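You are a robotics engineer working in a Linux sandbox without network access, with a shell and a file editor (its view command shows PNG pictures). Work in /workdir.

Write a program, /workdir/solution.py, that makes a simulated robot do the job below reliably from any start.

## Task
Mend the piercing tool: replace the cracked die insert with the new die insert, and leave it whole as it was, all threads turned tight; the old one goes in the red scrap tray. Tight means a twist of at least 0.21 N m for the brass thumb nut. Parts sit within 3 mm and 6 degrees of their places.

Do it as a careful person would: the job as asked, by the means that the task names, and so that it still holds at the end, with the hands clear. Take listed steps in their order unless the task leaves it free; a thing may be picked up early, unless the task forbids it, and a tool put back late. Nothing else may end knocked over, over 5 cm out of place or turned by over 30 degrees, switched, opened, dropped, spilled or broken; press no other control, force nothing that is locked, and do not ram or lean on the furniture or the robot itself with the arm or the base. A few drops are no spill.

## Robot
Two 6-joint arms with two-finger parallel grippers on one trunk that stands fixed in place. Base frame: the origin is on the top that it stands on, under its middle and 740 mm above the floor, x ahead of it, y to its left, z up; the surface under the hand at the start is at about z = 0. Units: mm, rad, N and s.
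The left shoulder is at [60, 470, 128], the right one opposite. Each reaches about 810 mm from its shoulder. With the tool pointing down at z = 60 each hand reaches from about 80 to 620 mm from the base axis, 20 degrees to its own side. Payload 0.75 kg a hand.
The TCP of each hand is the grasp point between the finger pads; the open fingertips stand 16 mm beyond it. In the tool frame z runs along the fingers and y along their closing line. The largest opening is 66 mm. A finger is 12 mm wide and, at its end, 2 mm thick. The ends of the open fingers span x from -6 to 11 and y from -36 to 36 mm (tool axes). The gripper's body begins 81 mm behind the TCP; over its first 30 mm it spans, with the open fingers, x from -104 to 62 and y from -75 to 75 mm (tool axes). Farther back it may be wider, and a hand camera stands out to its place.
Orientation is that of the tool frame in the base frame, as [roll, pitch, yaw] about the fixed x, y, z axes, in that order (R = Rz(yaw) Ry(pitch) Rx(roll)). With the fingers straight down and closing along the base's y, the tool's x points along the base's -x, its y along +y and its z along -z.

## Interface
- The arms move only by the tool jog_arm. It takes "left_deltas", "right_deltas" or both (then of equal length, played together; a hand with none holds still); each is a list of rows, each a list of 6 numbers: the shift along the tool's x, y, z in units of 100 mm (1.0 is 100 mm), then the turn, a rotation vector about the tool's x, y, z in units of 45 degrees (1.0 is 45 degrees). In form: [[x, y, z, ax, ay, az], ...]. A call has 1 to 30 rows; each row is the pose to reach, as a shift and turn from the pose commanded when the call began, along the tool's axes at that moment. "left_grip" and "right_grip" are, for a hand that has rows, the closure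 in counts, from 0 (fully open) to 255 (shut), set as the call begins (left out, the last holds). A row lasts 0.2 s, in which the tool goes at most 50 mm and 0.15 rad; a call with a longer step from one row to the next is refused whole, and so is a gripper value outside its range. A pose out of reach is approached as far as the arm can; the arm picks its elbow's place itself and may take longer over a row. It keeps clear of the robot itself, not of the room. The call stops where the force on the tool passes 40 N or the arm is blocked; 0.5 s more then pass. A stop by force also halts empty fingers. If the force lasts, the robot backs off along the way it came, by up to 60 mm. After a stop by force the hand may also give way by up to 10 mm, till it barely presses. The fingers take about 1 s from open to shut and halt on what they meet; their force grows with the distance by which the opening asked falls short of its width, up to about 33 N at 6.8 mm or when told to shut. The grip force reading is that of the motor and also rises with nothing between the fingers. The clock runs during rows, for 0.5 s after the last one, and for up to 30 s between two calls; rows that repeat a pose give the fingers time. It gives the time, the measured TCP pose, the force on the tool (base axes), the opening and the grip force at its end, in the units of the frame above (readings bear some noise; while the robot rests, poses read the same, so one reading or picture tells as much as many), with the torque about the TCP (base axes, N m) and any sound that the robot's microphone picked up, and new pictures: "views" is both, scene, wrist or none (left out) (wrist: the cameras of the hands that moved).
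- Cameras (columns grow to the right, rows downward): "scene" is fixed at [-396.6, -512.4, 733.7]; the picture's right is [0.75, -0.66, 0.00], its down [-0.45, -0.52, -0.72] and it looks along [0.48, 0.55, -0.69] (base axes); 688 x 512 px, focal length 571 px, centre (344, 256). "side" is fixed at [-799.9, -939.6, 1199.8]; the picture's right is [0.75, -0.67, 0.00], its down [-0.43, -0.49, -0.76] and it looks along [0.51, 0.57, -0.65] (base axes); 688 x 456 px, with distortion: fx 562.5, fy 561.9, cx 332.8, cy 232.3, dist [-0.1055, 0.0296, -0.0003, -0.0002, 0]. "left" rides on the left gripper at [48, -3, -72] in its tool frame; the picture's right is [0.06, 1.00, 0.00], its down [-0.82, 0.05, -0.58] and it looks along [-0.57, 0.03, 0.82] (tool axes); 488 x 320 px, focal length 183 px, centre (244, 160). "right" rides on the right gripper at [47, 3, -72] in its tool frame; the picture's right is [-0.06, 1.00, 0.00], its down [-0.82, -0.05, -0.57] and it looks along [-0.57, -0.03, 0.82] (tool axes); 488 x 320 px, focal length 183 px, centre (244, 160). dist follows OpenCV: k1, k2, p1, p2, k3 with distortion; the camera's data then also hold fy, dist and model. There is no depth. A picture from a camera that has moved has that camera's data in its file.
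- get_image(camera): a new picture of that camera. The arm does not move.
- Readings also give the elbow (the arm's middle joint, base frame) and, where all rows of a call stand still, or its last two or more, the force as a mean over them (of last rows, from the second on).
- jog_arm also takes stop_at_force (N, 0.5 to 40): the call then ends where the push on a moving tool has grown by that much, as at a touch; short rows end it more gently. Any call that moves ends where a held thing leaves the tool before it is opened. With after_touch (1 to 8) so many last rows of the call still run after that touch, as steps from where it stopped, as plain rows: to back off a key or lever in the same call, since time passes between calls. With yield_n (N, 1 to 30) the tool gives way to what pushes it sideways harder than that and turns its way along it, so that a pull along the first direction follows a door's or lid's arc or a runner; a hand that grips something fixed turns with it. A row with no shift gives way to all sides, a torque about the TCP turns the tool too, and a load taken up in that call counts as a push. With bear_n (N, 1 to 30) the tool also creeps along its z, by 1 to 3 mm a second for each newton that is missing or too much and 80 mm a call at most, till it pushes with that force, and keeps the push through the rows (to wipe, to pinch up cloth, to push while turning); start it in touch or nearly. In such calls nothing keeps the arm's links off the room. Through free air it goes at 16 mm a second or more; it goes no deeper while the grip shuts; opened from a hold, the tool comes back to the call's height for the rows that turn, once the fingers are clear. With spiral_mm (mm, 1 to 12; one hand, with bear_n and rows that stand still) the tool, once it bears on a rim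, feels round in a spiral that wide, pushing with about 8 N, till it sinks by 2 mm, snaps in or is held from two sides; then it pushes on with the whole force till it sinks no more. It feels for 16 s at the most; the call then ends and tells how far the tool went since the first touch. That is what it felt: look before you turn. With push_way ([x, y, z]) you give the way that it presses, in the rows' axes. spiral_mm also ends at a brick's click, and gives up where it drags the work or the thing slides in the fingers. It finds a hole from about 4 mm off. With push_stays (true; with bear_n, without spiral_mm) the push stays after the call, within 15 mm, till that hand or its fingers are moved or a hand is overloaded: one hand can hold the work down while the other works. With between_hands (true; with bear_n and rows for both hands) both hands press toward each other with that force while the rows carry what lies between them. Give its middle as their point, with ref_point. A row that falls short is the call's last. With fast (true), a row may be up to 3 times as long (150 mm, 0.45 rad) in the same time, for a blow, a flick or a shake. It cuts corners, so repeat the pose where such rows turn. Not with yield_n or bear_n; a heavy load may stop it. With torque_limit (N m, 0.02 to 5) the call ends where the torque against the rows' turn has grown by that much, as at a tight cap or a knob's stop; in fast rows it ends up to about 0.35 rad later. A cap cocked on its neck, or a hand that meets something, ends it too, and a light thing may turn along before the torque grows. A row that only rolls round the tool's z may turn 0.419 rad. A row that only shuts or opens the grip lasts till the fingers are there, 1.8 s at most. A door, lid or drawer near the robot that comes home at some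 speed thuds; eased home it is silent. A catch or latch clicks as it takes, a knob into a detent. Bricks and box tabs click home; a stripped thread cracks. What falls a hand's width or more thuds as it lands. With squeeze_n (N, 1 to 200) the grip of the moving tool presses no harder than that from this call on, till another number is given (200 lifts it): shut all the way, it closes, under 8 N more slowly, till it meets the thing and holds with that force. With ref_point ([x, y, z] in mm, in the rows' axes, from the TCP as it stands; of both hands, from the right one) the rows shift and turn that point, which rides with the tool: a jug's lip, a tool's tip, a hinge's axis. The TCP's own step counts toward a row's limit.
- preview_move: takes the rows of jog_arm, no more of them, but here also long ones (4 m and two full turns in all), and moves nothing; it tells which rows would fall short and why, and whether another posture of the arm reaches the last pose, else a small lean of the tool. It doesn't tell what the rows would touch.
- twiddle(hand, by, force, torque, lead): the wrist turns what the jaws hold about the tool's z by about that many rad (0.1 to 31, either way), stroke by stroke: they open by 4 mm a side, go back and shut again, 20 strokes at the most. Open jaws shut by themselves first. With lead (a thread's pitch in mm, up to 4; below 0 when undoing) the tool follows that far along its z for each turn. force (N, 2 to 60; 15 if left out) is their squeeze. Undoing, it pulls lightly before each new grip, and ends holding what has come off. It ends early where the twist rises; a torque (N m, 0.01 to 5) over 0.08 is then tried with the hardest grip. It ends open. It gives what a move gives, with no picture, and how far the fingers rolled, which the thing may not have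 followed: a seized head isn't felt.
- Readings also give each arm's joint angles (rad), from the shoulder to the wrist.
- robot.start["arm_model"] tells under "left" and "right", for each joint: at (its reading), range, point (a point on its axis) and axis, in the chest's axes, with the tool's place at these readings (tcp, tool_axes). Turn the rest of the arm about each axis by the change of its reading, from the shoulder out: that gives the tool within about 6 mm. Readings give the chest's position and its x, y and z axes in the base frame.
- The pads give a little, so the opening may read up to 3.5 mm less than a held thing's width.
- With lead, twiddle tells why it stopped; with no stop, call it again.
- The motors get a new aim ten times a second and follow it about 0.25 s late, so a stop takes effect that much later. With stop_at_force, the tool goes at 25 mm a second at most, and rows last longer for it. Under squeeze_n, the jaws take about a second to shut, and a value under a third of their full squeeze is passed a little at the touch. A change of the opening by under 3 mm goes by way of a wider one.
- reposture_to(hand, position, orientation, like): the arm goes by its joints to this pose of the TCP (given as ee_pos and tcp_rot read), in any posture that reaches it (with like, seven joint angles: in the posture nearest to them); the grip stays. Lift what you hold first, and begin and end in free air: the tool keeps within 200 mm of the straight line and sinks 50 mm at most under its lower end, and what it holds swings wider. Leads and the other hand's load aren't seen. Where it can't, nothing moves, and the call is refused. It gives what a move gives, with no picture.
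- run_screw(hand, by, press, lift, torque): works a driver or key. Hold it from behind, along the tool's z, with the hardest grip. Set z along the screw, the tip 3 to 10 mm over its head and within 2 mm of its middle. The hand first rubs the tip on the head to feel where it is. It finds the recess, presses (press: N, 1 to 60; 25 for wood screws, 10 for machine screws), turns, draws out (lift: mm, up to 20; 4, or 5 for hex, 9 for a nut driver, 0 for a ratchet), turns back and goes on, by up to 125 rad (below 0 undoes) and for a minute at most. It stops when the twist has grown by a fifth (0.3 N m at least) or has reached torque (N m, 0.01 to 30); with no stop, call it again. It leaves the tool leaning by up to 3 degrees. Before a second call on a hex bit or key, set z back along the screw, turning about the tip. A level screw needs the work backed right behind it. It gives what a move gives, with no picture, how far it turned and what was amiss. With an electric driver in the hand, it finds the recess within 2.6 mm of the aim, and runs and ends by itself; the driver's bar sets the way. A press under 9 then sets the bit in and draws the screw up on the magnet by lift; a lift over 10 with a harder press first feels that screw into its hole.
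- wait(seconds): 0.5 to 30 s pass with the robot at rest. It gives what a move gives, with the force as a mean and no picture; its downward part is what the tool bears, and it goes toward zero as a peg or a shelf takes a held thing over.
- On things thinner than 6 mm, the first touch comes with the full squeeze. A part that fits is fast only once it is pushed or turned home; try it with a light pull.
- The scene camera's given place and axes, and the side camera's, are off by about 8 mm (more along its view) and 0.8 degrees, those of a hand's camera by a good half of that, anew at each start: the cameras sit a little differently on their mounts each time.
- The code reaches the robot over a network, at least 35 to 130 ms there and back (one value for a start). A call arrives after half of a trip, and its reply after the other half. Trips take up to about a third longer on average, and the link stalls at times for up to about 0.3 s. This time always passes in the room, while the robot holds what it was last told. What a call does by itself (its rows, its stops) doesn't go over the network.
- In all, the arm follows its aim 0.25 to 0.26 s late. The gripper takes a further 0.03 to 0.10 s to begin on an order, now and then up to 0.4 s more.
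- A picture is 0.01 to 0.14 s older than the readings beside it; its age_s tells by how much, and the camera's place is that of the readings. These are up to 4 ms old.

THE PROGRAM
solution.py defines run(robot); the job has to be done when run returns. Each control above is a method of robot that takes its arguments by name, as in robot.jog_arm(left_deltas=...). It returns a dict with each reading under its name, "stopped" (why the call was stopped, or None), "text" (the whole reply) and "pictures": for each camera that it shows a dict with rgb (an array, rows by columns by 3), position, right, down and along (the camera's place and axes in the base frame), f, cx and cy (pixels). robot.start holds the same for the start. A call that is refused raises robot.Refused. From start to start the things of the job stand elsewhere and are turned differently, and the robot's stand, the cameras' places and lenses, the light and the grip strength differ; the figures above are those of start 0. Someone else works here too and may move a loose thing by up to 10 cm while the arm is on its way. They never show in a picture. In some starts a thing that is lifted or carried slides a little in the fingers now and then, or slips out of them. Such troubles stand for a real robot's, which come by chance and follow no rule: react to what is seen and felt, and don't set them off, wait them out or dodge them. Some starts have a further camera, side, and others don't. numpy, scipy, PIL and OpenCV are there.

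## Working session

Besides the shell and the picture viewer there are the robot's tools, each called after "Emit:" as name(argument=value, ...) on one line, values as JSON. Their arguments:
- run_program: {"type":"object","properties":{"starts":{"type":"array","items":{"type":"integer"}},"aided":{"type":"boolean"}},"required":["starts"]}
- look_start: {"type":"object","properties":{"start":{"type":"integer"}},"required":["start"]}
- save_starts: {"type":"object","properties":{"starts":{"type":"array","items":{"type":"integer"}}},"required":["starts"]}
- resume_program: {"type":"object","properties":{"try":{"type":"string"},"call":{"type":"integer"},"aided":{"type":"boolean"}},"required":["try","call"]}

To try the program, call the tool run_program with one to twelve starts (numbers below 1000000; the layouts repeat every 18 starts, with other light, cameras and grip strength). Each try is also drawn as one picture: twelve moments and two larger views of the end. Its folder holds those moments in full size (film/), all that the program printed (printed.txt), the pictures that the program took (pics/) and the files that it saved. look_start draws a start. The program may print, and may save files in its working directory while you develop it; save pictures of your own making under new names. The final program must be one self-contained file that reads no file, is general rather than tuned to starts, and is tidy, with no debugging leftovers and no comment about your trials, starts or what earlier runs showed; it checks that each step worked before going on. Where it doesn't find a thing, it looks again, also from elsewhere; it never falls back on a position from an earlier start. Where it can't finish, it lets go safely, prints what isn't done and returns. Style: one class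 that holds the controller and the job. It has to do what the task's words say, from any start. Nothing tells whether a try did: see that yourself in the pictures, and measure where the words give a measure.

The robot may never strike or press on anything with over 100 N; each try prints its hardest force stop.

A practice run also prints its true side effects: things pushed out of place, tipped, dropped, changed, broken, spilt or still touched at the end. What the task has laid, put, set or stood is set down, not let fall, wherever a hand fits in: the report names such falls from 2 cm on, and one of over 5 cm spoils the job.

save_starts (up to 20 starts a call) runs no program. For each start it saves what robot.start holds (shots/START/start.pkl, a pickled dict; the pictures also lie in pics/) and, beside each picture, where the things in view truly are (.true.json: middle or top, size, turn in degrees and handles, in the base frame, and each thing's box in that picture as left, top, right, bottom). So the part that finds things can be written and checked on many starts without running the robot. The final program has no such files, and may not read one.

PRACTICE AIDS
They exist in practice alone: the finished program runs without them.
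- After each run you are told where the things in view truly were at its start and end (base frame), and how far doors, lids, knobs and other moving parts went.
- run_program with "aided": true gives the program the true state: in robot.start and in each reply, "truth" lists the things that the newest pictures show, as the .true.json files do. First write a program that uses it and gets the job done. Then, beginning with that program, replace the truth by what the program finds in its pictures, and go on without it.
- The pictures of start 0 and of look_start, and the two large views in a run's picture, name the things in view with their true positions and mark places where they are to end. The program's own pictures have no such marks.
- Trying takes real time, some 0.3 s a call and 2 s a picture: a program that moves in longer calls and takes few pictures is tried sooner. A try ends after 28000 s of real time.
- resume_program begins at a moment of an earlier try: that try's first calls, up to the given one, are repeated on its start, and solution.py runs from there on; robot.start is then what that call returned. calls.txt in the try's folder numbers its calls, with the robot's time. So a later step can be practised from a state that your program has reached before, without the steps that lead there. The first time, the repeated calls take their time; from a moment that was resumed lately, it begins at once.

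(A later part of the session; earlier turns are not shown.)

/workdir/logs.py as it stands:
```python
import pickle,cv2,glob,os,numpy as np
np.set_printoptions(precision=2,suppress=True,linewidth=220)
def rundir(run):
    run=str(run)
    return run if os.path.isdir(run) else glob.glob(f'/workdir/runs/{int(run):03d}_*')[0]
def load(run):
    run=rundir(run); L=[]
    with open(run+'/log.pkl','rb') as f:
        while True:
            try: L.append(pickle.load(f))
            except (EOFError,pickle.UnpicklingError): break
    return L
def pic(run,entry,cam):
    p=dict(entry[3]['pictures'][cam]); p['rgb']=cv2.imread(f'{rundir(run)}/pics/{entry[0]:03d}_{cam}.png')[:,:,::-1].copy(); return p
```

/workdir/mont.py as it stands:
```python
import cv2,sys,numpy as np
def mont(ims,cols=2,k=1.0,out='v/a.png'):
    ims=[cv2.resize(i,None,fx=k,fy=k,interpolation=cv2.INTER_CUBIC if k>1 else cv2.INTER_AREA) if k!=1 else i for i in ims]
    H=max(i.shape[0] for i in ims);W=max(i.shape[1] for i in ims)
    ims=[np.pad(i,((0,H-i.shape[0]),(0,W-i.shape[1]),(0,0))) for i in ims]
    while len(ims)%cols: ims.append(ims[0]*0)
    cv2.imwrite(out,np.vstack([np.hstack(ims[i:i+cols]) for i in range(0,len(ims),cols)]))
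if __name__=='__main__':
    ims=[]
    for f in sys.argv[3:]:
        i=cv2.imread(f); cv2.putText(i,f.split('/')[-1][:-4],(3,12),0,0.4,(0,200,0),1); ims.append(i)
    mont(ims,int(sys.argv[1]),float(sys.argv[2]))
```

Emit:
run_program(starts=[10,17,4], aided=true)

```text
start 10: the program ran to its end; ended at 316 s after 280 calls; force stops 0; side effects: none; picture: runs/005_start10/film.png
truly, at the start (base frame, mm): new die insert middle [292.0, -82.0, 9.0], turned 16.0 degrees; stripper plate middle [180.0, -50.0, 53.0], turned -90.0 degrees; piercing punch middle [180.0, -50.0, 68.0], turned -90.0 degrees; spacer bush middle [180.0, 5.0, 36.0], turned -90.0 degrees; spacer bush middle [180.0, -105.0, 36.0], turned -90.0 degrees; brass thumb nut middle [180.0, 5.0, 67.0], turned -90.0 degrees; brass thumb nut middle [180.0, -105.0, 67.0], turned -90.0 degrees; cracked die insert middle [180.0, -50.0, 34.0], turned -90.0 degrees; scrap tray top [180.0, 210.0, 4.0], turned -90.0 degrees; leaflet middle [491.0, -27.0, 133.0], turned -106.0 degrees; red scrap tray middle [180.0, 210.0, 15.0], turned -90.0 degrees
truly, at the end (base frame, mm): new die insert middle [292.0, -82.0, 9.0], turned 16.0 degrees; stripper plate middle [180.0, -50.0, 53.0], turned -90.0 degrees; piercing punch middle [180.0, -50.0, 68.0], turned -90.0 degrees; spacer bush middle [180.0, 5.0, 36.0], turned -90.0 degrees; spacer bush middle [180.0, -105.0, 36.0], turned -90.0 degrees; brass thumb nut middle [180.0, 5.0, 67.0], turned -90.0 degrees; brass thumb nut middle [180.0, -105.0, 67.0], turned -90.0 degrees; cracked die insert middle [180.0, -50.0, 34.0], turned -90.0 degrees; scrap tray top [180.0, 210.0, 4.0], turned -90.0 degrees; red scrap tray middle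 [180.0, 210.0, 15.0], turned -90.0 degrees; leaflet middle [491.0, -27.0, 133.0], turned -106.0 degrees
right joints allow a turn about the tool's z of: [3.316, -2.618]", 'hardest press of base, trunk or arm so far: 79 N', 'stops so far: 3']
jog t=299.1 p=[179.5, -107.8, 161.0] r=[-3.14, 0.007, -1.585] F=[0.6, 3.1, -2.2] M=[-0.07, 0.04, 0.04] o=65.9 g=0.2  ["right joints allow a turn about the tool's z of: [3.316, -2.618]", 'hardest press of base, trunk or arm so far: 79 N', 'stops so far: 3']
jog t=299.9 p=[179.6, -107.8, 161.1] r=[-3.14, 0.007, -1.597] F=[0.6, 2.5, -2.1] M=[-0.03, 0.07, 0.03] o=65.9 g=0.1  ["right joints allow a turn about the tool's z of: [3.316, -2.618]", 'hardest press of base, trunk or arm so far: 79 N', 'stops so far: 3']
jog t=300.6 p=[179.4, -107.7, 161.1] r=[-3.14, 0.007, -1.597] F=[-0.1, 1.3, -1.8] M=[-0.04, 0.04, -0.04] o=65.9 g=0.1  ["right joints allow a turn about the tool's z of: [3.316, -2.618]", 'hardest press of base, trunk or arm so far: 79 N', 'stops so far: 3']
jog t=301.4 p=[179.5, -107.7, 161.2] r=[-3.14, 0.007, -1.58] F=[-0.1, 2.4, -1.9] M=[-0.05, 0.04, -0.03] o=65.9 g=0.1  ["right joints allow a turn about the tool's z of: [3.316, -2.618]", 'hardest press of base, trunk or arm so far: 79 N', 'stops so far: 3']
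jog t=302.1 p=[179.5, -107.6, 161.3] r=[-3.14, 0.009, -1.571] F=[0.0, 1.4, -1.1] M=[-0.08, 0.03, -0.03] o=65.9 g=0.1  ["right joints allow a turn about the tool's z of: [3.316, -2.618]", 'hardest press of base, trunk or arm so far: 79 N', 'stops so far: 3']
 t=304.6 p=[179.7, -107.6, 161.6] r=[-3.14, 0.009, -1.573] F=[-0.1, 2.8, -2.2] M=[-0.04, 0.0, -0.03] o=65.9 g=0.2  ['hardest press of base, trunk or arm so far: 79 N', 'stops so far: 3']
 t=307.2 p=[180.0, -107.6, 162.0] r=[-3.14, 0.01, -1.573] F=[-0.5, 1.9, -1.0] M=[-0.06, 0.02, -0.01] o=65.9 g=0.1  ['hardest press of base, trunk or arm so far: 79 N', 'stops so far: 3']
 t=309.7 p=[180.2, -107.6, 162.3] r=[-3.14, 0.01, -1.573] F=[0.3, 2.7, -0.7] M=[-0.02, 0.0, -0.05] o=65.9 g=0.1  ['hardest press of base, trunk or arm so far: 79 N', 'stops so far: 3']
 t=312.3 p=[180.3, -107.6, 162.5] r=[-3.14, 0.01, -1.573] F=[0.6, 2.6, -1.0] M=[0.01, -0.05, -0.05] o=65.9 g=0.0  ['hardest press of base, trunk or arm so far: 79 N', 'stops so far: 3']
goto[ 200. -300.  260.] t=315.6 p=[202.3, -298.5, 258.6] r=[3.131, -0.001, -3.126] F=[6.9, 8.8, 4.6] M=[0.19, -0.33, 0.04] o=65.9 g=0.1  ["right joints allow a turn about the tool's z of: [2.094, -3.84]", 'the left upper arm leant on something, up to 7 N', 'hardest press of base, trunk or arm so far: 79 N', 'stops so far: 3']

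start 17: the program ran to its end; ended at 305 s after 280 calls; force stops 0; side effects: none; picture: runs/005_start17/film.png
truly, at the start (base frame, mm): new die insert middle [50.0, -152.0, 9.0], turned -175.0 degrees; stripper plate middle [180.0, -50.0, 53.0], turned -90.0 degrees; piercing punch middle [180.0, -50.0, 68.0], turned -90.0 degrees; brass thumb nut middle [180.0, 5.0, 67.0], turned -90.0 degrees; brass thumb nut middle [180.0, -105.0, 67.0], turned -90.0 degrees; cracked die insert middle [180.0, -50.0, 34.0], turned -90.0 degrees; scrap tray top [180.0, 210.0, 4.0], turned -90.0 degrees; leaflet middle [454.0, -92.0, 133.0], turned -80.0 degrees; red scrap tray middle [180.0, 210.0, 15.0], turned -90.0 degrees
truly, at the end (base frame, mm): new die insert middle [50.0, -152.0, 9.0], turned -175.0 degrees; stripper plate middle [180.0, -50.0, 53.0], turned -90.0 degrees; piercing punch middle [180.0, -50.0, 68.0], turned -90.0 degrees; spacer bush middle [180.0, -105.0, 36.0], turned -90.0 degrees; brass thumb nut middle [180.0, 5.0, 67.0], turned -90.0 degrees; brass thumb nut middle [180.0, -105.0, 67.0], turned -90.0 degrees; cracked die insert middle [180.0, -50.0, 34.0], turned -90.0 degrees; scrap tray top [180.0, 210.0, 4.0], turned -90.0 degrees; red scrap tray middle [180.0, 210.0, 15.0], turned -90.0 degrees; leaflet middle [454.0, -92.0, 133.0], turned -80.0 degrees
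r=[3.138, -0.009, -1.606] F=[1.7, 4.7, 1.9] M=[-0.38, 0.24, 0.02] o=65.7 g=0.1  ["right joints allow a turn about the tool's z of: [3.316, -2.793]", 'the left upper arm leant on something, up to 5 N', 'hardest press of base, trunk or arm so far: 53 N', 'stops so far: 3']
jog t=289.7 p=[179.3, -103.5, 156.1] r=[3.137, -0.009, -1.599] F=[1.1, 2.5, -0.5] M=[-0.29, 0.0, -0.02] o=65.7 g=0.2  ["right joints allow a turn about the tool's z of: [3.316, -2.618]", 'the left upper arm leant on something, up to 5 N', 'hardest press of base, trunk or arm so far: 53 N', 'stops so far: 3']
jog t=290.4 p=[179.1, -103.3, 156.1] r=[3.135, -0.007, -1.59] F=[-1.1, 0.2, -0.7] M=[-0.25, -0.02, -0.04] o=65.7 g=0.1  ["right joints allow a turn about the tool's z of: [3.316, -2.618]", 'the left upper arm leant on something, up to 5 N', 'hardest press of base, trunk or arm so far: 53 N', 'stops so far: 3']
jog t=291.2 p=[179.4, -103.4, 156.2] r=[3.14, -0.009, -1.579] F=[-1.6, -5.4, -4.5] M=[0.22, 0.05, -0.05] o=65.7 g=0.1  ["right joints allow a turn about the tool's z of: [3.316, -2.618]", 'the left upper arm leant on something, up to 5 N', 'hardest press of base, trunk or arm so far: 53 N', 'stops so far: 3']
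 t=293.7 p=[179.4, -103.1, 156.6] r=[3.14, -0.007, -1.578] F=[-0.2, -4.8, -2.3] M=[0.17, 0.05, -0.05] o=65.7 g=0.0  ['the left upper arm leant on something, up to 5 N', 'hardest press of base, trunk or arm so far: 53 N', 'stops so far: 3']
 t=296.3 p=[179.3, -103.0, 157.0] r=[-3.141, -0.007, -1.578] F=[-0.3, -3.2, -3.1] M=[0.19, 0.06, -0.01] o=65.7 g=0.1  ['the left upper arm leant on something, up to 5 N', 'hardest press of base, trunk or arm so far: 53 N', 'stops so far: 3']
 t=298.8 p=[179.3, -102.9, 157.2] r=[-3.141, -0.007, -1.578] F=[-0.2, -2.2, -1.9] M=[0.15, 0.04, -0.05] o=65.7 g=0.0  ['the left upper arm leant on something, up to 5 N', 'hardest press of base, trunk or arm so far: 53 N', 'stops so far: 3']
 t=301.4 p=[179.3, -102.7, 157.4] r=[3.141, -0.005, -1.578] F=[-0.5, -1.2, -2.1] M=[0.14, 0.02, -0.07] o=65.7 g=0.1  ['the left upper arm leant on something, up to 5 N', 'hardest press of base, trunk or arm so far: 53 N', 'stops so far: 3']
goto[ 200. -300.  260.] t=304.7 p=[202.2, -297.9, 257.9] r=[3.136, -0.009, -3.131] F=[5.4, 8.8, 2.9] M=[0.42, -0.19, -0.01] o=65.7 g=0.1  ["right joints allow a turn about the tool's z of: [2.094, -3.84]", 'the left upper arm leant on something, up to 10 N', 'hardest press of base, trunk or arm so far: 53 N', 'stops so far: 3']

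start 4: the program ran to its end; ended at 310 s after 280 calls; force stops 0; side effects: none; picture: runs/005_start4/film.png
truly, at the start (base frame, mm): new die insert middle [116.0, -321.0, 9.0], turned -167.0 degrees; stripper plate middle [130.0, 0.0, 53.0], turned -90.0 degrees; piercing punch middle [130.0, 0.0, 68.0], turned -90.0 degrees; spacer bush middle [130.0, 55.0, 36.0], turned -90.0 degrees; spacer bush middle [130.0, -55.0, 36.0], turned -90.0 degrees; brass thumb nut middle [130.0, 55.0, 67.0], turned -90.0 degrees; brass thumb nut middle [130.0, -55.0, 67.0], turned -90.0 degrees; cracked die insert middle [130.0, 0.0, 34.0], turned -90.0 degrees; scrap tray top [130.0, 260.0, 4.0], turned -90.0 degrees; leaflet middle [424.0, -119.0, 133.0], turned -76.0 degrees; red scrap tray middle [130.0, 260.0, 15.0], turned -90.0 degrees
truly, at the end (base frame, mm): new die insert middle [116.0, -321.0, 9.0], turned -167.0 degrees; stripper plate middle [130.0, 0.0, 53.0], turned -90.0 degrees; piercing punch middle [130.0, 0.0, 68.0], turned -90.0 degrees; spacer bush middle [130.0, 55.0, 36.0], turned -90.0 degrees; spacer bush middle [130.0, -55.0, 36.0], turned -90.0 degrees; brass thumb nut middle [130.0, 55.0, 67.0], turned -90.0 degrees; brass thumb nut middle [130.0, -55.0, 67.0], turned -90.0 degrees; cracked die insert middle [130.0, 0.0, 34.0], turned -90.0 degrees; scrap tray top [130.0, 260.0, 4.0], turned -90.0 degrees; red scrap tray middle [130.0, 260.0, 15.0], turned -90.0 degrees; leaflet middle [424.0, -119.0, 133.0], turned -76.0 degrees
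, 161.4] r=[-3.136, 0.004, -1.541] F=[0.7, 5.3, -1.2] M=[0.19, 0.02, -0.06] o=66.0 g=0.0  ["right joints allow a turn about the tool's z of: [3.142, -2.793]"]
jog t=290.2 p=[129.3, -56.1, 161.4] r=[-3.136, 0.005, -1.545] F=[1.7, 10.3, 2.5] M=[-0.39, -0.03, 0.09] o=66.0 g=0.2  ["right joints allow a turn about the tool's z of: [3.142, -2.793]"]
jog t=291.1 p=[129.2, -56.2, 161.4] r=[-3.136, 0.005, -1.557] F=[1.6, 2.7, -1.7] M=[0.23, 0.03, 0.03] o=66.0 g=0.1  ["right joints allow a turn about the tool's z of: [3.142, -2.793]"]
jog t=291.8 p=[128.9, -56.2, 161.5] r=[-3.137, 0.005, -1.562] F=[2.2, 10.6, 2.2] M=[-0.23, -0.07, 0.09] o=66.0 g=0.1  ["right joints allow a turn about the tool's z of: [3.142, -2.793]"]
jog t=292.6 p=[128.8, -56.1, 161.6] r=[-3.136, 0.005, -1.574] F=[0.6, 9.9, 2.8] M=[-0.23, -0.04, 0.02] o=66.0 g=0.1  ["right joints allow a turn about the tool's z of: [3.142, -2.793]"]
jog t=293.3 p=[128.8, -56.2, 161.6] r=[-3.138, 0.005, -1.587] F=[-0.3, 5.7, 0.7] M=[-0.1, -0.05, 0.04] o=66.0 g=0.0  ["right joints allow a turn about the tool's z of: [3.142, -2.793]"]
jog t=294.1 p=[129.2, -56.3, 161.5] r=[-3.134, 0.005, -1.602] F=[-0.6, -1.4, -3.4] M=[0.32, 0.02, 0.05] o=66.0 g=0.2  ["right joints allow a turn about the tool's z of: [3.142, -2.793]"]
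jog t=294.8 p=[129.0, -56.3, 161.6] r=[-3.136, 0.005, -1.595] F=[1.0, 8.7, 0.3] M=[-0.17, -0.05, -0.01] o=66.0 g=0.0  ["right joints allow a turn about the tool's z of: [3.142, -2.793]"]
jog t=295.6 p=[128.7, -56.3, 161.6] r=[-3.136, 0.005, -1.59] F=[1.0, 7.9, 1.1] M=[-0.18, -0.06, -0.07] o=66.0 g=0.0  ["right joints allow a turn about the tool's z of: [3.142, -2.793]"]
jog t=296.3 p=[129.2, -56.4, 161.6] r=[-3.135, 0.005, -1.577] F=[0.2, 4.7, -2.2] M=[0.3, 0.06, -0.03] o=66.0 g=0.1  ["right joints allow a turn about the tool's z of: [3.142, -2.793]"]
 t=298.9 p=[129.1, -56.5, 161.8] r=[-3.135, 0.005, -1.576] F=[1.1, 4.9, -1.7] M=[0.18, 0.04, -0.02] o=66.0 g=0.0  
 t=301.4 p=[129.0, -56.6, 162.0] r=[-3.135, 0.005, -1.576] F=[0.2, 4.8, -0.9] M=[0.21, 0.03, -0.08] o=66.0 g=0.0  
 t=304.0 p=[129.1, -56.6, 162.4] r=[-3.135, 0.005, -1.576] F=[0.2, 4.0, -1.7] M=[0.15, 0.03, -0.06] o=66.0 g=0.1  
 t=306.5 p=[129.0, -56.7, 162.6] r=[-3.135, 0.005, -1.576] F=[0.8, 4.1, -1.1] M=[0.16, 0.04, -0.03] o=66.0 g=0.1  
goto[ 200. -300.  260.] t=310.0 p=[200.6, -298.9, 260.5] r=[3.126, -0.009, -3.128] F=[4.8, 9.7, 6.4] M=[0.2, -0.26, -0.01] o=66.0 g=0.0  ["right joints allow a turn about the tool's z of: [2.094, -3.84]"]
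```

```bash
cd /workdir; python3 - <<'E'
from logs import *
for run in ('runs/005_start10','runs/005_start17','runs/005_start4'):
    L=load(run)
    for e in L:
        r=e[3]
        if r['stopped'] or e[0] in (2,): print(run[-7:],e[0],r['left_ee_pos'],r['left_elbow'],r['left_joint angles'],r['stopped'])
print([k for k in L[2][3]])
print(load('runs/005_start10')[2][3]['text'][-600:])
E
```

```text
start10 2 [200.9, 284.7, 263.9] [22.1, 518.9, 428.0] [0.916, -0.4, 0.0, 1.85, 0.005, 1.707, 0.922] stopped in row 6 (left hand): the arm was blocked (upper arm on something outside); the commanded pose is now the measured one
start10 14 [237.7, 333.7, 213.9] [0.1, 518.0, 424.0] [0.668, -0.449, 0.0, 2.054, -0.016, 1.532, 0.707] stopped in row 5 (left hand): the arm was blocked (upper arm on something outside); the commanded pose is now the measured one
start10 142 [201.4, 282.8, 249.4] [22.1, 519.0, 428.0] [0.92, -0.4, 0.0, 1.899, 0.003, 1.656, 0.843] stopped in row 14 (left hand): the arm was blocked; the commanded pose is now the measured one
start17 2 [206.3, 290.3, 262.3] [19.9, 519.3, 427.1] [0.887, -0.403, 0.0, 1.857, 0.002, 1.703, 0.906] stopped in row 6 (left hand): the arm was blocked (upper arm on something outside); the commanded pose is now the measured one
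start17 14 [228.9, 327.0, 215.6] [1.0, 520.9, 424.1] [0.712, -0.454, 0.0, 2.053, -0.01, 1.546, 0.737] stopped in row 5 (left hand): the arm was blocked (upper arm on something outside); the commanded pose is now the measured one
start17 143 [203.4, 294.7, 248.3] [18.7, 519.1, 427.0] [0.871, -0.407, 0.0, 1.908, 0.016, 1.684, 0.873] stopped in row 3 (left hand): the arm was blocked (upper arm on something outside); the commanded pose is now the measured one
_start4 2 [196.3, 302.8, 266.1] [8.0, 533.0, 423.0] [0.883, -0.466, 0.0, 1.892, 0.005, 1.712, 0.881] None
['stopped', 'text', 't', 'left_ee_pos', 'left_tcp_rot', 'left_contact_force', 'left_moment', 'left_opening', 'left_finger_force', 'left_joint angles', 'left_elbow', 'right_ee_pos', 'right_tcp_rot', 'right_contact_force', 'right_moment', 'right_opening', 'right_finger_force', 'right_joint angles', 'right_elbow', "left joints allow a turn about the tool's z of", 'chest position', 'chest axes', 'truth', 'pictures']
1]
right_contact_force: [-1.3, -0.2, -1.0]
right_moment: [0.05, -0.15, -0.03]
right_opening: 65.9
right_finger_force: 0.1
right_joint angles: [0.888, 0.218, 0.0, 1.234, 0.003, 1.702, 0.888]
right_elbow: [138.0, -373.9, 407.9]
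left joints allow a turn about the tool's z of: [3.84, -2.094]
the left upper arm leant on something, up to 27 N
chest position: [0.1, 0.0, 127.8]
chest axes: [[1.0, 0.0001, 0.0001], [-0.0001, 1.0, 0.0001], [-0.0001, -0.0001, 1.0]]
stops so far: 1
stopped in row 6 (left hand): the arm was blocked (upper arm on something outside); the commanded pose is now the measured one
```

View /workdir/runs/005_start10/film.png

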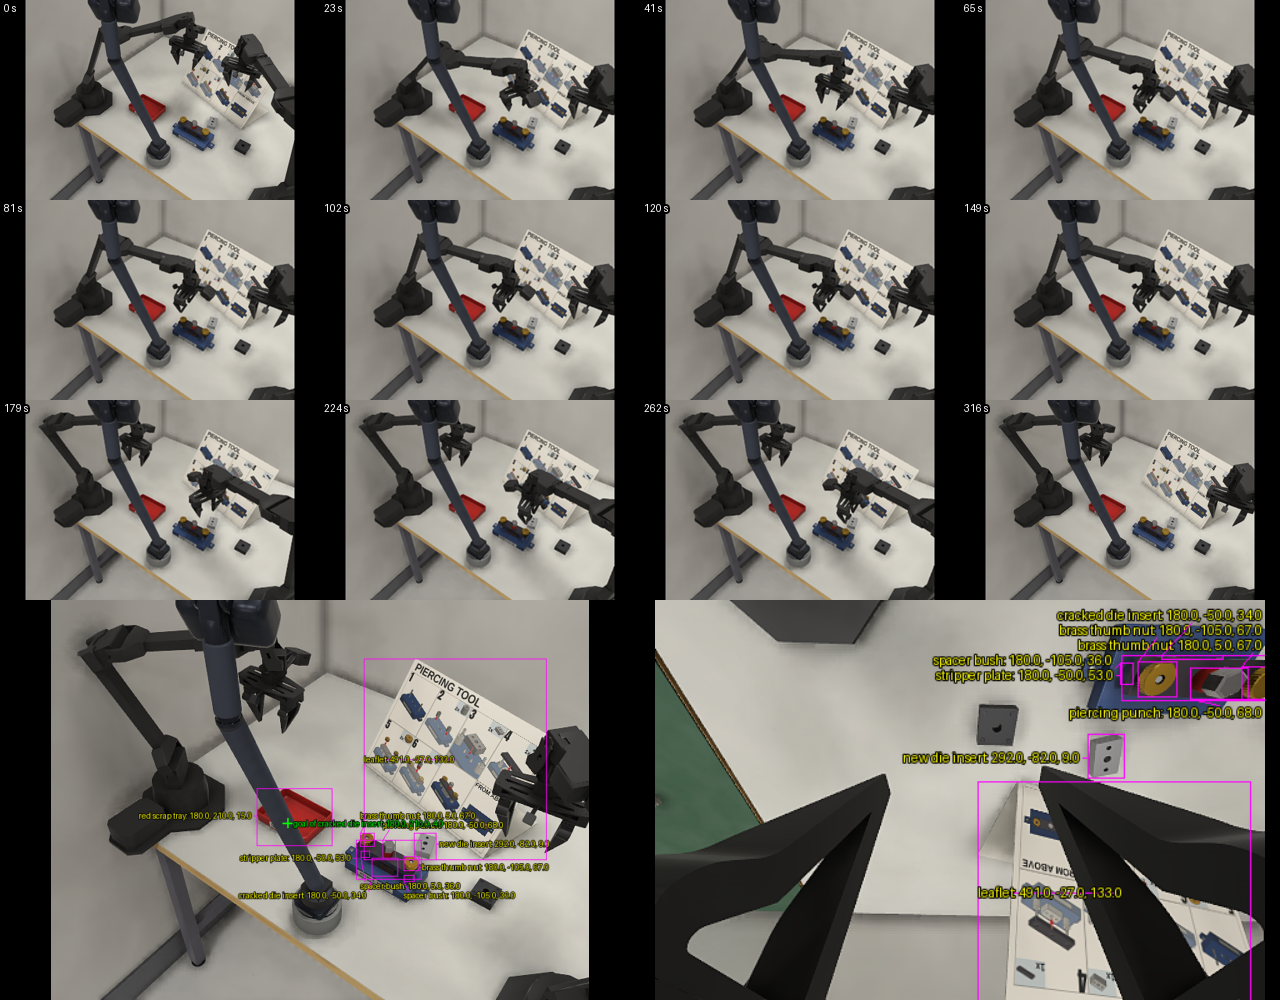

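```bash
cd /workdir; mkdir -p src; cat > src/a_geom.py <<'E'
from types import SimpleNamespace as Record

import cv2
import numpy as np
from scipy.spatial import cKDTree
from scipy.spatial.transform import Rotation

DEG = np.pi / 180
UP = np.array([0.0, 0.0, 1.0])


# ---------------------------------------------------------------- poses (4 x 4, mm)

def pose(shift=(0, 0, 0), turn=(0, 0, 0)):
    T = np.eye(4)
    T[:3, :3] = cv2.Rodrigues(np.asarray(turn, float))[0]
    T[:3, 3] = shift
    return T


def flat(x, y, z=0.0, yaw=0.0):
    return pose((x, y, z), (0, 0, yaw))


def inv(T):
    out = np.eye(4)
    out[:3, :3] = T[:3, :3].T
    out[:3, 3] = -T[:3, :3].T @ T[:3, 3]
    return out


def six(T):
    """Shift and rotation vector of a pose."""
    return np.r_[T[:3, 3], Rotation.from_matrix(T[:3, :3]).as_rotvec()]


def apply(T, points):
    return np.asarray(points, float) @ T[:3, :3].T + T[:3, 3]


def shifted(T, shift):
    return pose(shift) @ T


def yaw_of(T):
    return np.arctan2(T[1, 0], T[0, 0])


def wrap(angle, period=2 * np.pi):
    return (angle + period / 2) % period - period / 2


def norm(v):
    return np.linalg.norm(v, axis=-1)


def unit(v):
    return v / np.maximum(norm(v), 1e-9)[..., None]


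# ---------------------------------------------------------------- shapes

SPACING = 1.5
ROUND = np.c_[np.cos(np.arange(16) * np.pi / 8), np.sin(np.arange(16) * np.pi / 8), np.zeros(16)]


def line(a, b, face1=(0, 0, 0), face2=(0, 0, 0), spacing=SPACING):
    """Edge samples, one a row: point, tangent and the normals of the two faces that meet there."""
    a, b = np.asarray(a, float), np.asarray(b, float)
    n = max(1, int(norm(b - a) / spacing))
    points = a + np.outer((np.arange(n) + 0.5) / n, b - a)
    return np.c_[points, np.tile(np.r_[unit(b - a), face1, face2], (n, 1))]


def ring(x, y, r, z, side=1, hole=False):
    n = int(max(16, 2 * np.pi * r / SPACING))
    angle = (np.arange(n) + 0.5) * 2 * np.pi / n
    out = np.c_[np.cos(angle), np.sin(angle), np.zeros(n)]
    cap = np.tile(side * UP, (n, 1))
    return np.c_[r * out + (x, y, z), np.cross(UP, out), cap, -cap if hole else out]


def prism(corners, z0, z1):
    corners = np.c_[np.asarray(corners, float), np.zeros(len(corners))]
    ahead = np.roll(corners, -1, 0)
    normals = unit(np.cross(ahead - corners, UP))
    edges = []
    for a, b, n, before in zip(corners, ahead, normals, np.roll(normals, 1, 0)):
        edges += [line(a + z1 * UP, b + z1 * UP, UP, n), line(a + z0 * UP, b + z0 * UP, -UP, n),
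                  line(a + z0 * UP, a + z1 * UP, before, n)]
    planes = np.r_[np.c_[normals, (normals * corners).sum(1)], [[0, 0, 1, z1], [0, 0, -1, -z0]]]
    return Record(edges=np.vstack(edges), solids=[planes], barrels=[])


def box(length, width, z0, z1, x=0.0):
    signs = np.array([[-1, -1], [1, -1], [1, 1], [-1, 1]])
    return prism(signs * (length / 2, width / 2) + (x, 0), z0, z1)


def cylinder(r, z0, z1, x=0.0):
    planes = np.r_[np.c_[ROUND, 0.98 * r + x * ROUND[:, 0]], [[0, 0, 1, z1], [0, 0, -1, -z0]]]
    return Record(edges=np.r_[ring(x, 0, r, z1), ring(x, 0, r, z0, -1)], solids=[planes],
                  barrels=[(x, r, z0, z1)])


def hole(r, z, x=0.0):
    return Record(edges=ring(x, 0, r, z, hole=True), solids=[], barrels=[])


def join(*shapes):
    return Record(edges=np.vstack([s.edges for s in shapes]),
                  solids=[p for s in shapes for p in s.solids],
                  barrels=[b for s in shapes for b in s.barrels])


def moved(shape, x, z):
    shift = np.array([x, 0, z])
    return Record(edges=shape.edges + np.r_[shift, np.zeros(9)],
                  solids=[np.c_[p[:, :3], p[:, 3] + p[:, :3] @ shift] for p in shape.solids],
                  barrels=[(bx + x, r, z0 + z, z1 + z) for bx, r, z0, z1 in shape.barrels])


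def hidden(solids, eye, points, margin):
    """Which points the convex solids, grown by the margin, hide from the eye."""
    out = np.zeros(len(points), bool)
    rays = points - eye
    for planes in solids:
        rate = rays @ planes[:, :3].T
        rate[np.abs(rate) < 1e-9] = 1e-9
        t = (planes[:, 3] + margin - planes[:, :3] @ eye) / rate
        enter = np.maximum(np.where(rate < 0, t, 0).max(1), 0)
        out |= enter < np.minimum(np.where(rate > 0, t, 1).min(1), 1)
    return out


E
cat > src/b_fit.py <<'E'
# ---------------------------------------------------------------- fitting shapes to pictures

def make_view(picture):
    rgb = np.ascontiguousarray(picture["rgb"], np.uint8)
    f, centre = picture["f"], np.array([picture["cx"], picture["cy"]]) - 0.5
    if picture.get("dist") is not None:
        ideal = np.array([[f, 0, centre[0]], [0, f, centre[1]], [0, 0, 1]])
        lens = ideal.copy()
        lens[1, 1] = picture.get("fy", f)
        maps = cv2.initUndistortRectifyMap(lens, np.array(picture["dist"], float), None, ideal,
                                           rgb.shape[1::-1], cv2.CV_32FC1)
        rgb = cv2.remap(rgb, *maps, cv2.INTER_CUBIC, borderMode=cv2.BORDER_REPLICATE)
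    T = pose(picture["position"])
    axes = np.c_[picture["right"], picture["down"], picture["along"]]
    T[:3, :3] = Rotation.from_matrix(axes).as_matrix()
    image = cv2.GaussianBlur(rgb.astype(np.float32), (0, 0), 0.6)
    return Record(image=image, f=f, centre=centre, T=T, size=np.array(rgb.shape[1::-1]),
                  masked=np.zeros(rgb.shape[:2], bool))


def project(view, points):
    return view.f * points[..., :2] / np.maximum(points[..., 2:], 1.0) + view.centre


def sample(image, uv):
    uv = uv.astype(np.float32)
    return cv2.remap(image, uv[..., 0], uv[..., 1], cv2.INTER_LINEAR, borderMode=cv2.BORDER_REPLICATE)


def in_sight(view, uv, border=3):
    inside = ((uv >= border) & (uv <= view.size - 1 - border)).all(-1)
    col, row = np.moveaxis(np.clip(np.round(uv), 0, view.size - 1).astype(int), -1, 0)
    return inside & ~view.masked[row, col]


def outline(view, shape, T, blockers=()):
    """The edge samples of a shape at T (camera frame) that the picture should show."""
    eye = inv(T)[:3, 3]
    edges = [shape.edges]
    for x, r, z0, z1 in shape.barrels:
        away = eye[:2] - (x, 0)
        if norm(away) > 1.05 * r:
            for sign in (-1, 1):
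                angle = np.arctan2(away[1], away[0]) + sign * np.arccos(r / norm(away))
                foot = np.array([x + r * np.cos(angle), r * np.sin(angle), 0])
                edges.append(line(foot + z0 * UP, foot + z1 * UP))
    edges = np.vstack(edges)
    points = apply(T, edges[:, :3])
    edges = edges[(points[:, 2] > 8) & in_sight(view, project(view, points))]
    keep = ~hidden(shape.solids, eye, edges[:, :3], -0.05)
    for other, at in blockers:
        keep &= ~hidden(other.solids, inv(at)[:3, 3], apply(inv(at) @ T, edges[:, :3]), 1.0)
    edges = edges[keep]
    uv = project(view, apply(T, edges[:, :3]))
    along = project(view, apply(T, edges[:, :3] + edges[:, 3:6])) - uv
    normal = unit(along[:, ::-1] * (1, -1))
    weight = np.minimum(norm(along) * SPACING / 2, 1.0)
    sight = eye - edges[:, :3]
    crease = ((edges[:, 6:9] * sight).sum(1) > 0) & ((edges[:, 9:] * sight).sum(1) > 0)
    if len(uv):
        i, j = cKDTree(uv).query_pairs(2.8, output_type="ndarray").T
        twin = (np.abs((normal[i] * normal[j]).sum(1)) > 0.9) & (
            norm(np.cross(edges[j, :3] - edges[i, :3], edges[i, 3:6])) > 1.2)
        for a, b in ((i[twin], j[twin]), (j[twin], i[twin])):
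            weight[np.unique(a[crease[a] | ~crease[b]])] *= 0.1
    return Record(points=edges[:, :3], uv=uv, normal=normal, weight=weight, crease=crease)


def find_edges(view, seen, reach):
    """Offset (pixels, along the normal) and strength of the likeliest edge near each sample."""
    steps = np.arange(-reach - 1, reach + 1.01, 0.5)
    spots = seen.uv[:, None] + steps[:, None] * seen.normal[:, None]
    along = (seen.normal[:, ::-1] * (1, -1))[:, None]
    profile = sum(sample(view.image, spots + k * along) for k in (-0.8, 0, 0.8)) / 3
    slope = norm(profile[:, 2:] - profile[:, :-2])
    left, mid, right, steps = slope[:, :-2], slope[:, 1:-1], slope[:, 2:], steps[2:-2]
    merit = ((mid >= left) & (mid > right)) * np.sqrt(mid) * np.exp(-0.7 * (steps / reach) ** 2)
    pick = (np.arange(len(mid)), merit.argmax(1))
    bend = np.minimum(left[pick] - 2 * mid[pick] + right[pick], -1e-6)
    offset = steps[pick[1]] + 0.25 * np.clip((left[pick] - right[pick]) / bend, -1, 1)
    return offset, mid[pick] * (merit[pick] > 0)


def fit(view, shape, T, pivot, spread, blockers=(), begin=None, reaches=(5, 3, 2, 1.5)):
    """Refine the pose T of a shape in the camera frame on the picture's edges.

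    The change is a shift and turn in the frame `pivot`, with standard deviations `spread`."""
    local = inv(pivot) @ T
    change = np.zeros(6) if begin is None else six(inv(pivot) @ begin @ inv(local))
    prior = np.diag(1 / np.asarray(spread, float) ** 2)
    result = Record(T=T, score=0.0, support=0.0, change=change, info=prior)
    for reach in reaches:
        seen = outline(view, shape, pivot @ pose(change[:3], change[3:]) @ local, blockers)
        if len(seen.uv) < 12:
            return result
        offset, strength = find_edges(view, seen, reach)
        found = seen.uv + offset[:, None] * seen.normal
        trust = seen.weight * np.clip((strength - 2.5) / 12, 0, 1)
        points = apply(local, seen.points)
        for width in (1.3 * reach, reach, 0.7 * reach):
            turned = apply(pose(turn=change[3:]), points)
            at = apply(pivot, turned + change[:3])
            miss = ((found - project(view, at)) * seen.normal).sum(1)
            pull = np.c_[seen.normal, -(seen.normal * at[:, :2]).sum(1) / at[:, 2]]
            pull = (view.f * pull / at[:, 2:]) @ pivot[:3, :3]
            J = np.c_[pull, np.cross(turned, pull)]
            w = trust * np.clip(1 - (miss / width) ** 2, 0, 1) ** 2 / (0.4 * reach) ** 2
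            info = J.T @ (w[:, None] * J)
            change = change + np.linalg.solve(info + prior, J.T @ (w * miss) - prior @ change)
    good = np.clip((strength - 3) / 4, 0, 1) * np.clip(2.5 - np.abs(miss) / 0.4, 0, 1)
    share = seen.weight * np.where(seen.crease, 0.4, 1.0)
    return Record(T=pivot @ pose(change[:3], change[3:]) @ local, score=share @ good / share.sum(),
                  support=seen.weight @ good, change=change, info=info)


def slide_search(view, shape, T, reach, rolls=(0,), blockers=(), count=3):
    """Poses near T, by turns of the camera alone, whose outline lies best on the picture's edges."""
    seen = outline(view, shape, T, blockers)
    if len(seen.uv) < 12:
        return []
    every = slice(None, None, 1 + len(seen.uv) // 250)
    weight = (seen.weight * np.where(seen.crease, 0.4, 1.0))[every]
    soft = cv2.GaussianBlur(view.image, (0, 0), 0.8)
    gx, gy = (cv2.Sobel(soft, cv2.CV_32F, *d, scale=0.125) for d in ((1, 0), (0, 1)))
    maps = []
    for angle in np.arange(8) * np.pi / 8:
        across = norm(np.float32(np.cos(angle)) * gx + np.float32(np.sin(angle)) * gy)
        maps.append(across / (across + 10))
    maps = [np.maximum(maps[k] - maps[k - 4], 0) * ~view.masked for k in range(8)]
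    maps = [np.pad(cv2.GaussianBlur(m, (0, 0), 1.2), reach) for m in maps]
    rays = apply(T, seen.points[every])
    middle = unit(weight @ unit(rays))
    slant = np.arctan2(seen.normal[every, 1], seen.normal[every, 0])
    span = 2 * reach + 1
    peaks = []
    for roll in rolls:
        spin = pose(turn=roll * middle)
        uv = np.clip(np.round(project(view, apply(spin, rays))), 0, view.size - 1).astype(int)
        total = np.zeros((span, span), np.float32)
        for (col, row), k, w in zip(uv, np.round((slant + roll) * 8 / np.pi).astype(int) % 8, weight):
            total += np.float32(w) * maps[k][row:row + span, col:col + span]
        for row, col in np.argwhere(total == cv2.dilate(total, np.ones((7, 7), np.uint8)))[:400]:
            peaks.append((total[row, col], np.array([col, row]) - reach, spin))
    chosen, poses = [], []
    for _, shift, spin in sorted(peaks, key=lambda peak: -peak[0]):
        if len(poses) < count and all(norm(shift - other) > 4 for other in chosen):
            aim = unit(np.r_[project(view, middle * 100) + shift - view.centre, view.f])
            chosen.append(shift)
            poses.append(pose(turn=np.cross(middle, aim)) @ spin @ T)
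    return poses


E
cat > core.py <<'E'
import glob
for _f in sorted(glob.glob('/workdir/src/*.py')): exec(compile(open(_f).read(),_f,'exec'))
from logs import *
from mont import mont
def canvas(view,k=2,gam=0.7):
    im=(255*(np.clip(view.image,0,255)/255)**gam).astype('u1')[:,:,::-1]
    return cv2.resize(im,None,fx=k,fy=k,interpolation=cv2.INTER_CUBIC)
def dots(im,uv,k=2,col=(0,255,0)):
    for u,v in np.round((np.asarray(uv)+0.5)*k-0.5).astype(int):
        if 0<=u<im.shape[1] and 0<=v<im.shape[0]: im[v,u]=col
def readpose(r,h):
    T=pose(r[h+'_ee_pos']); T[:3,:3]=Rotation.from_euler('xyz',r[h+'_tcp_rot']).as_matrix(); return T
E
cat > t1.py <<'E'
from core import *
# rough triangulation of finger corners from two openings (pixels read off the 4x picture)
cam=pose([47.4,2.8,-71.7]); cam[:3,:3]=Rotation.from_matrix(np.c_[[-.06,.998,0],np.cross([-.574,-.035,.818],[-.06,.998,0]),[-.574,-.035,.818]]).as_matrix()
obs={'A':[(-66,743,137),(66,1270,102),(-33,872,1047),(33,1137,1030)],'B':[(-66,760,205),(66,1257,175),(-33,882,1115),(33,1130,1100)],
'V':[(-66,700,252),(66,1335,220),(-33,840,1168),(33,1177,1150)],'K':[(-66,380,512),(-33,635,1425),(33,1420,1395),(66,1730,463)],
'W':[(-66,285,805),(66,1862,775),(-33,518,1650),(33,1578,1625)],'X':[(-66,460,915),(66,1675,903),(-33,690,1833),(33,1408,1822)],
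'Y':[(-66,42,632),(-33,428,1535),(33,1672,1510)],'N':[(-66,360,350),(66,1720,280),(-33,625,1257),(33,1415,1217)]}
for k,o in obs.items():
    A=[];b=[]
    for op,u,v in o:
        if v>920: v-=920
        ray=cam[:3,:3]@unit(np.array([u/4-244,v/4+90-160,182.9])); M=np.eye(3)-np.outer(ray,ray)
        A.append(M@np.diag([1,np.sign(op),1])); b.append(M@(cam[:3,3]-[0,op/2,0]))
    x,res,_,_=np.linalg.lstsq(np.vstack(A),np.concatenate(b),rcond=None); print(k,x,res)
ims=[]
for run in ('runs/005_start10','runs/005_start4'):
    L=[e for e in load(run) if e[3]['pictures'] and e[0]]
    for h in('left','right'):
        E=[e for e in L if h in e[3]['pictures']][:6]
        ims+=[(255*(pic(run,e,h)['rgb'][:,:,::-1]/255)**.6).astype('u1') for e in E[::2]]
mont(ims,3,1.2)
E
python3 t1.py
```

```text
A [13.49 -1.6   9.02] [59.23]
B [ 4.3  -1.62  9.07] [56.33]
V [ 7.22  0.45 -7.1 ] [55.25]
K [ 13.97   5.24 -44.79] [35.17]
W [ -2.92  15.94 -51.45] [51.52]
X [-12.57   6.08 -56.53] [42.05]
Y [ 15.56  12.13 -52.48] [14.28]
N [ 22.02   5.38 -39.32] [31.62][ WARN:0@0.302] global loadsave.cpp:275 findDecoder imread_('runs/005_start10/pics/007_left.png'): can't open/read file: check file path/integrity
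Traceback (most recent call last):
  File "/workdir/t1.py", line 20, in <module>
    ims+=[(255*(pic(run,e,h)['rgb'][:,:,::-1]/255)**.6).astype('u1') for e in E[::2]]
                ~~~^^^^^^^^^
  File "/workdir/logs.py", line 14, in pic
    p=dict(entry[3]['pictures'][cam]); p['rgb']=cv2.imread(f'{rundir(run)}/pics/{entry[0]:03d}_{cam}.png')[:,:,::-1].copy(); return p
                                                ~~~~~~~~~~~~~~~~~~~~~~~~~~~~~~~~~~~~~~~~~~~~~~~~~~~~~~~~~~^^^^^^^^^^
TypeError: 'NoneType' object is not subscriptable
```

View /workdir/v/a.png

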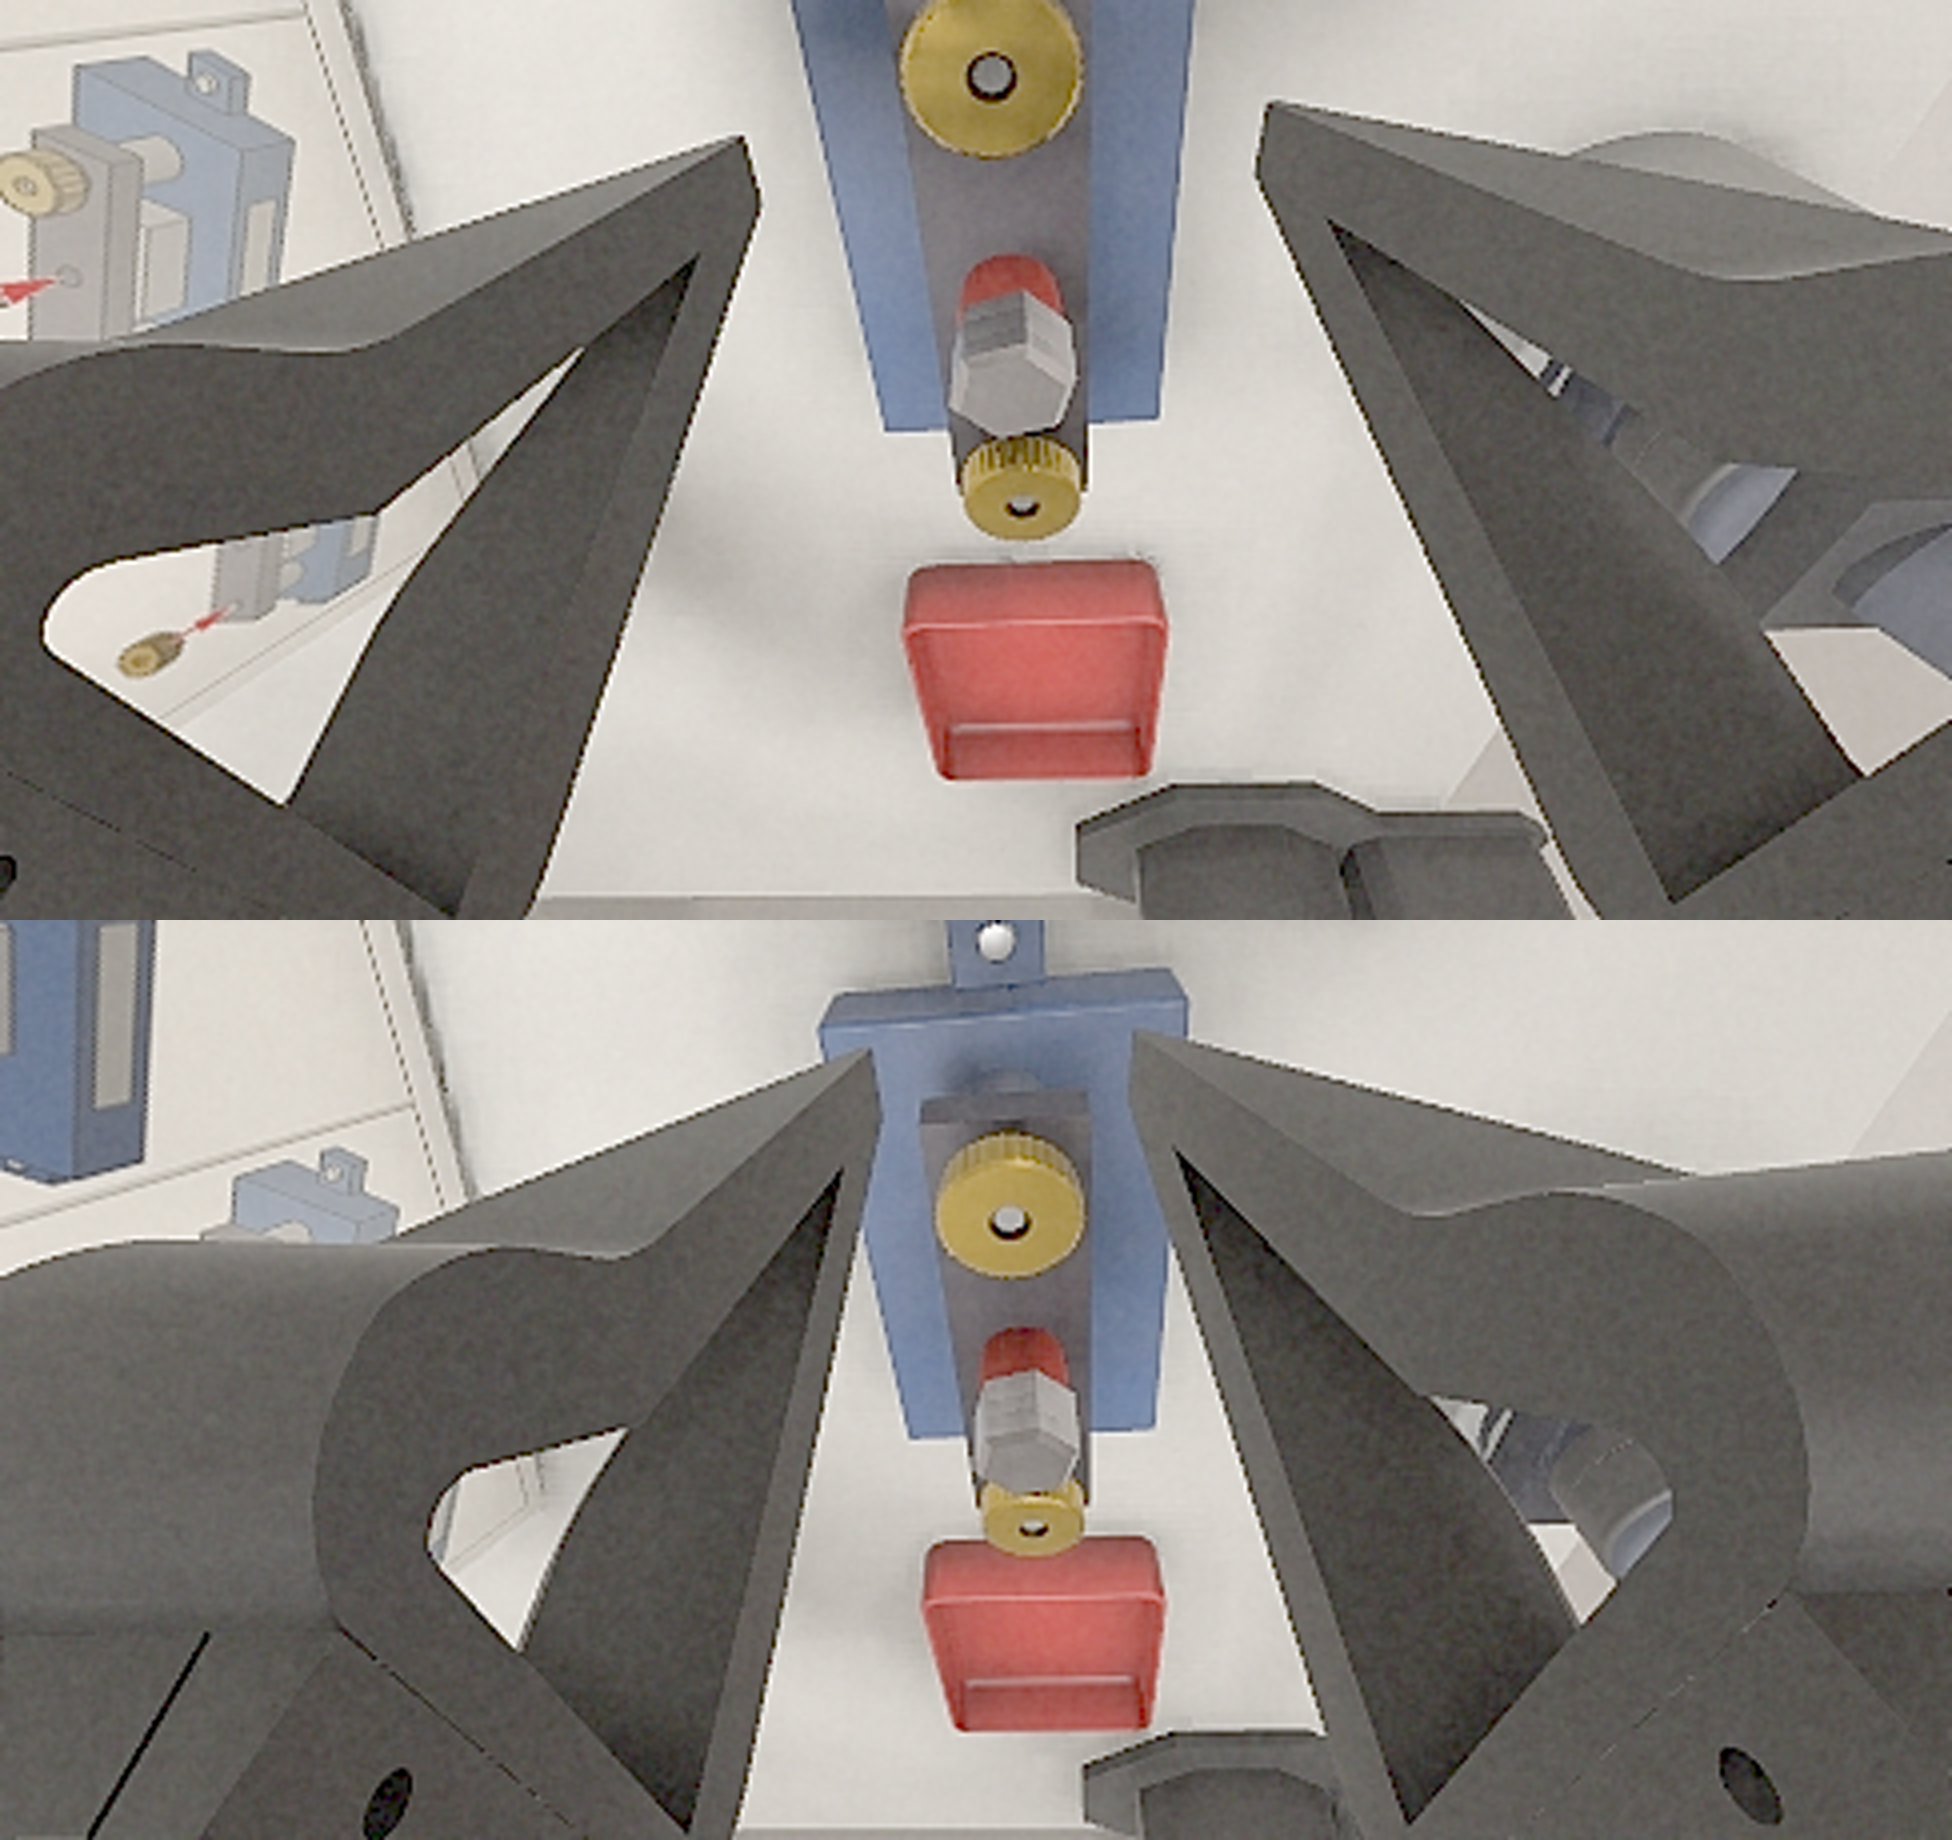

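```bash
cd /workdir; ls runs/005_start10/pics/*.png | xargs -n1 basename | tr '\n' ' ' | cut -c1-500; echo; head -12 runs/005_start10/calls.txt | cut -c1-150; python3 -c "
from logs import *
print([e[0] for e in load('runs/005_start10') if e[3]['pictures']])"; du -sh runs; df -h . | tail -1
```

```text
000_left.png 000_right.png 000_scene.png 000_side.png 008_left.png 009_left.png 011_left.png 012_left.png 013_left.png 014_left.png 018_left.png 020_left.png 022_left.png 023_left.png 025_left.png 026_left.png 028_left.png 029_left.png 030_left.png 032_left.png 033_left.png 035_left.png 036_left.png 038_left.png 039_left.png 053_left.png 062_left.png 081_left.png 090_left.png 108_left.png 117_left.png 171_right.png 172_right.png 173_right.png 174_right.png 175_right.png 177_right.png 180_right.p

1 1.4 s jog_arm
2 3.4 s jog_arm
3 4.9 s jog_arm
4 6.2 s jog_arm
5 8.2 s jog_arm
6 9.7 s jog_arm
7 10.5 s jog_arm
8 11.4 s jog_arm
9 12.4 s jog_arm
10 13.3 s jog_arm
11 14.3 s jog_arm
12 15.3 s jog_arm
[0, 7, 8, 9, 10, 11, 12, 15, 16, 17, 18, 19, 20, 21, 22, 23, 24, 25, 26, 27, 28, 29, 41, 49, 65, 73, 89, 97, 145, 146, 147, 148, 149, 150, 153, 154, 155, 156, 157, 158, 159, 160, 161, 162, 163, 164, 165, 166, 167, 179, 187, 203, 211, 227, 235]
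62M	runs
/dev/vda        252G  1.6G   80G   2% /
```

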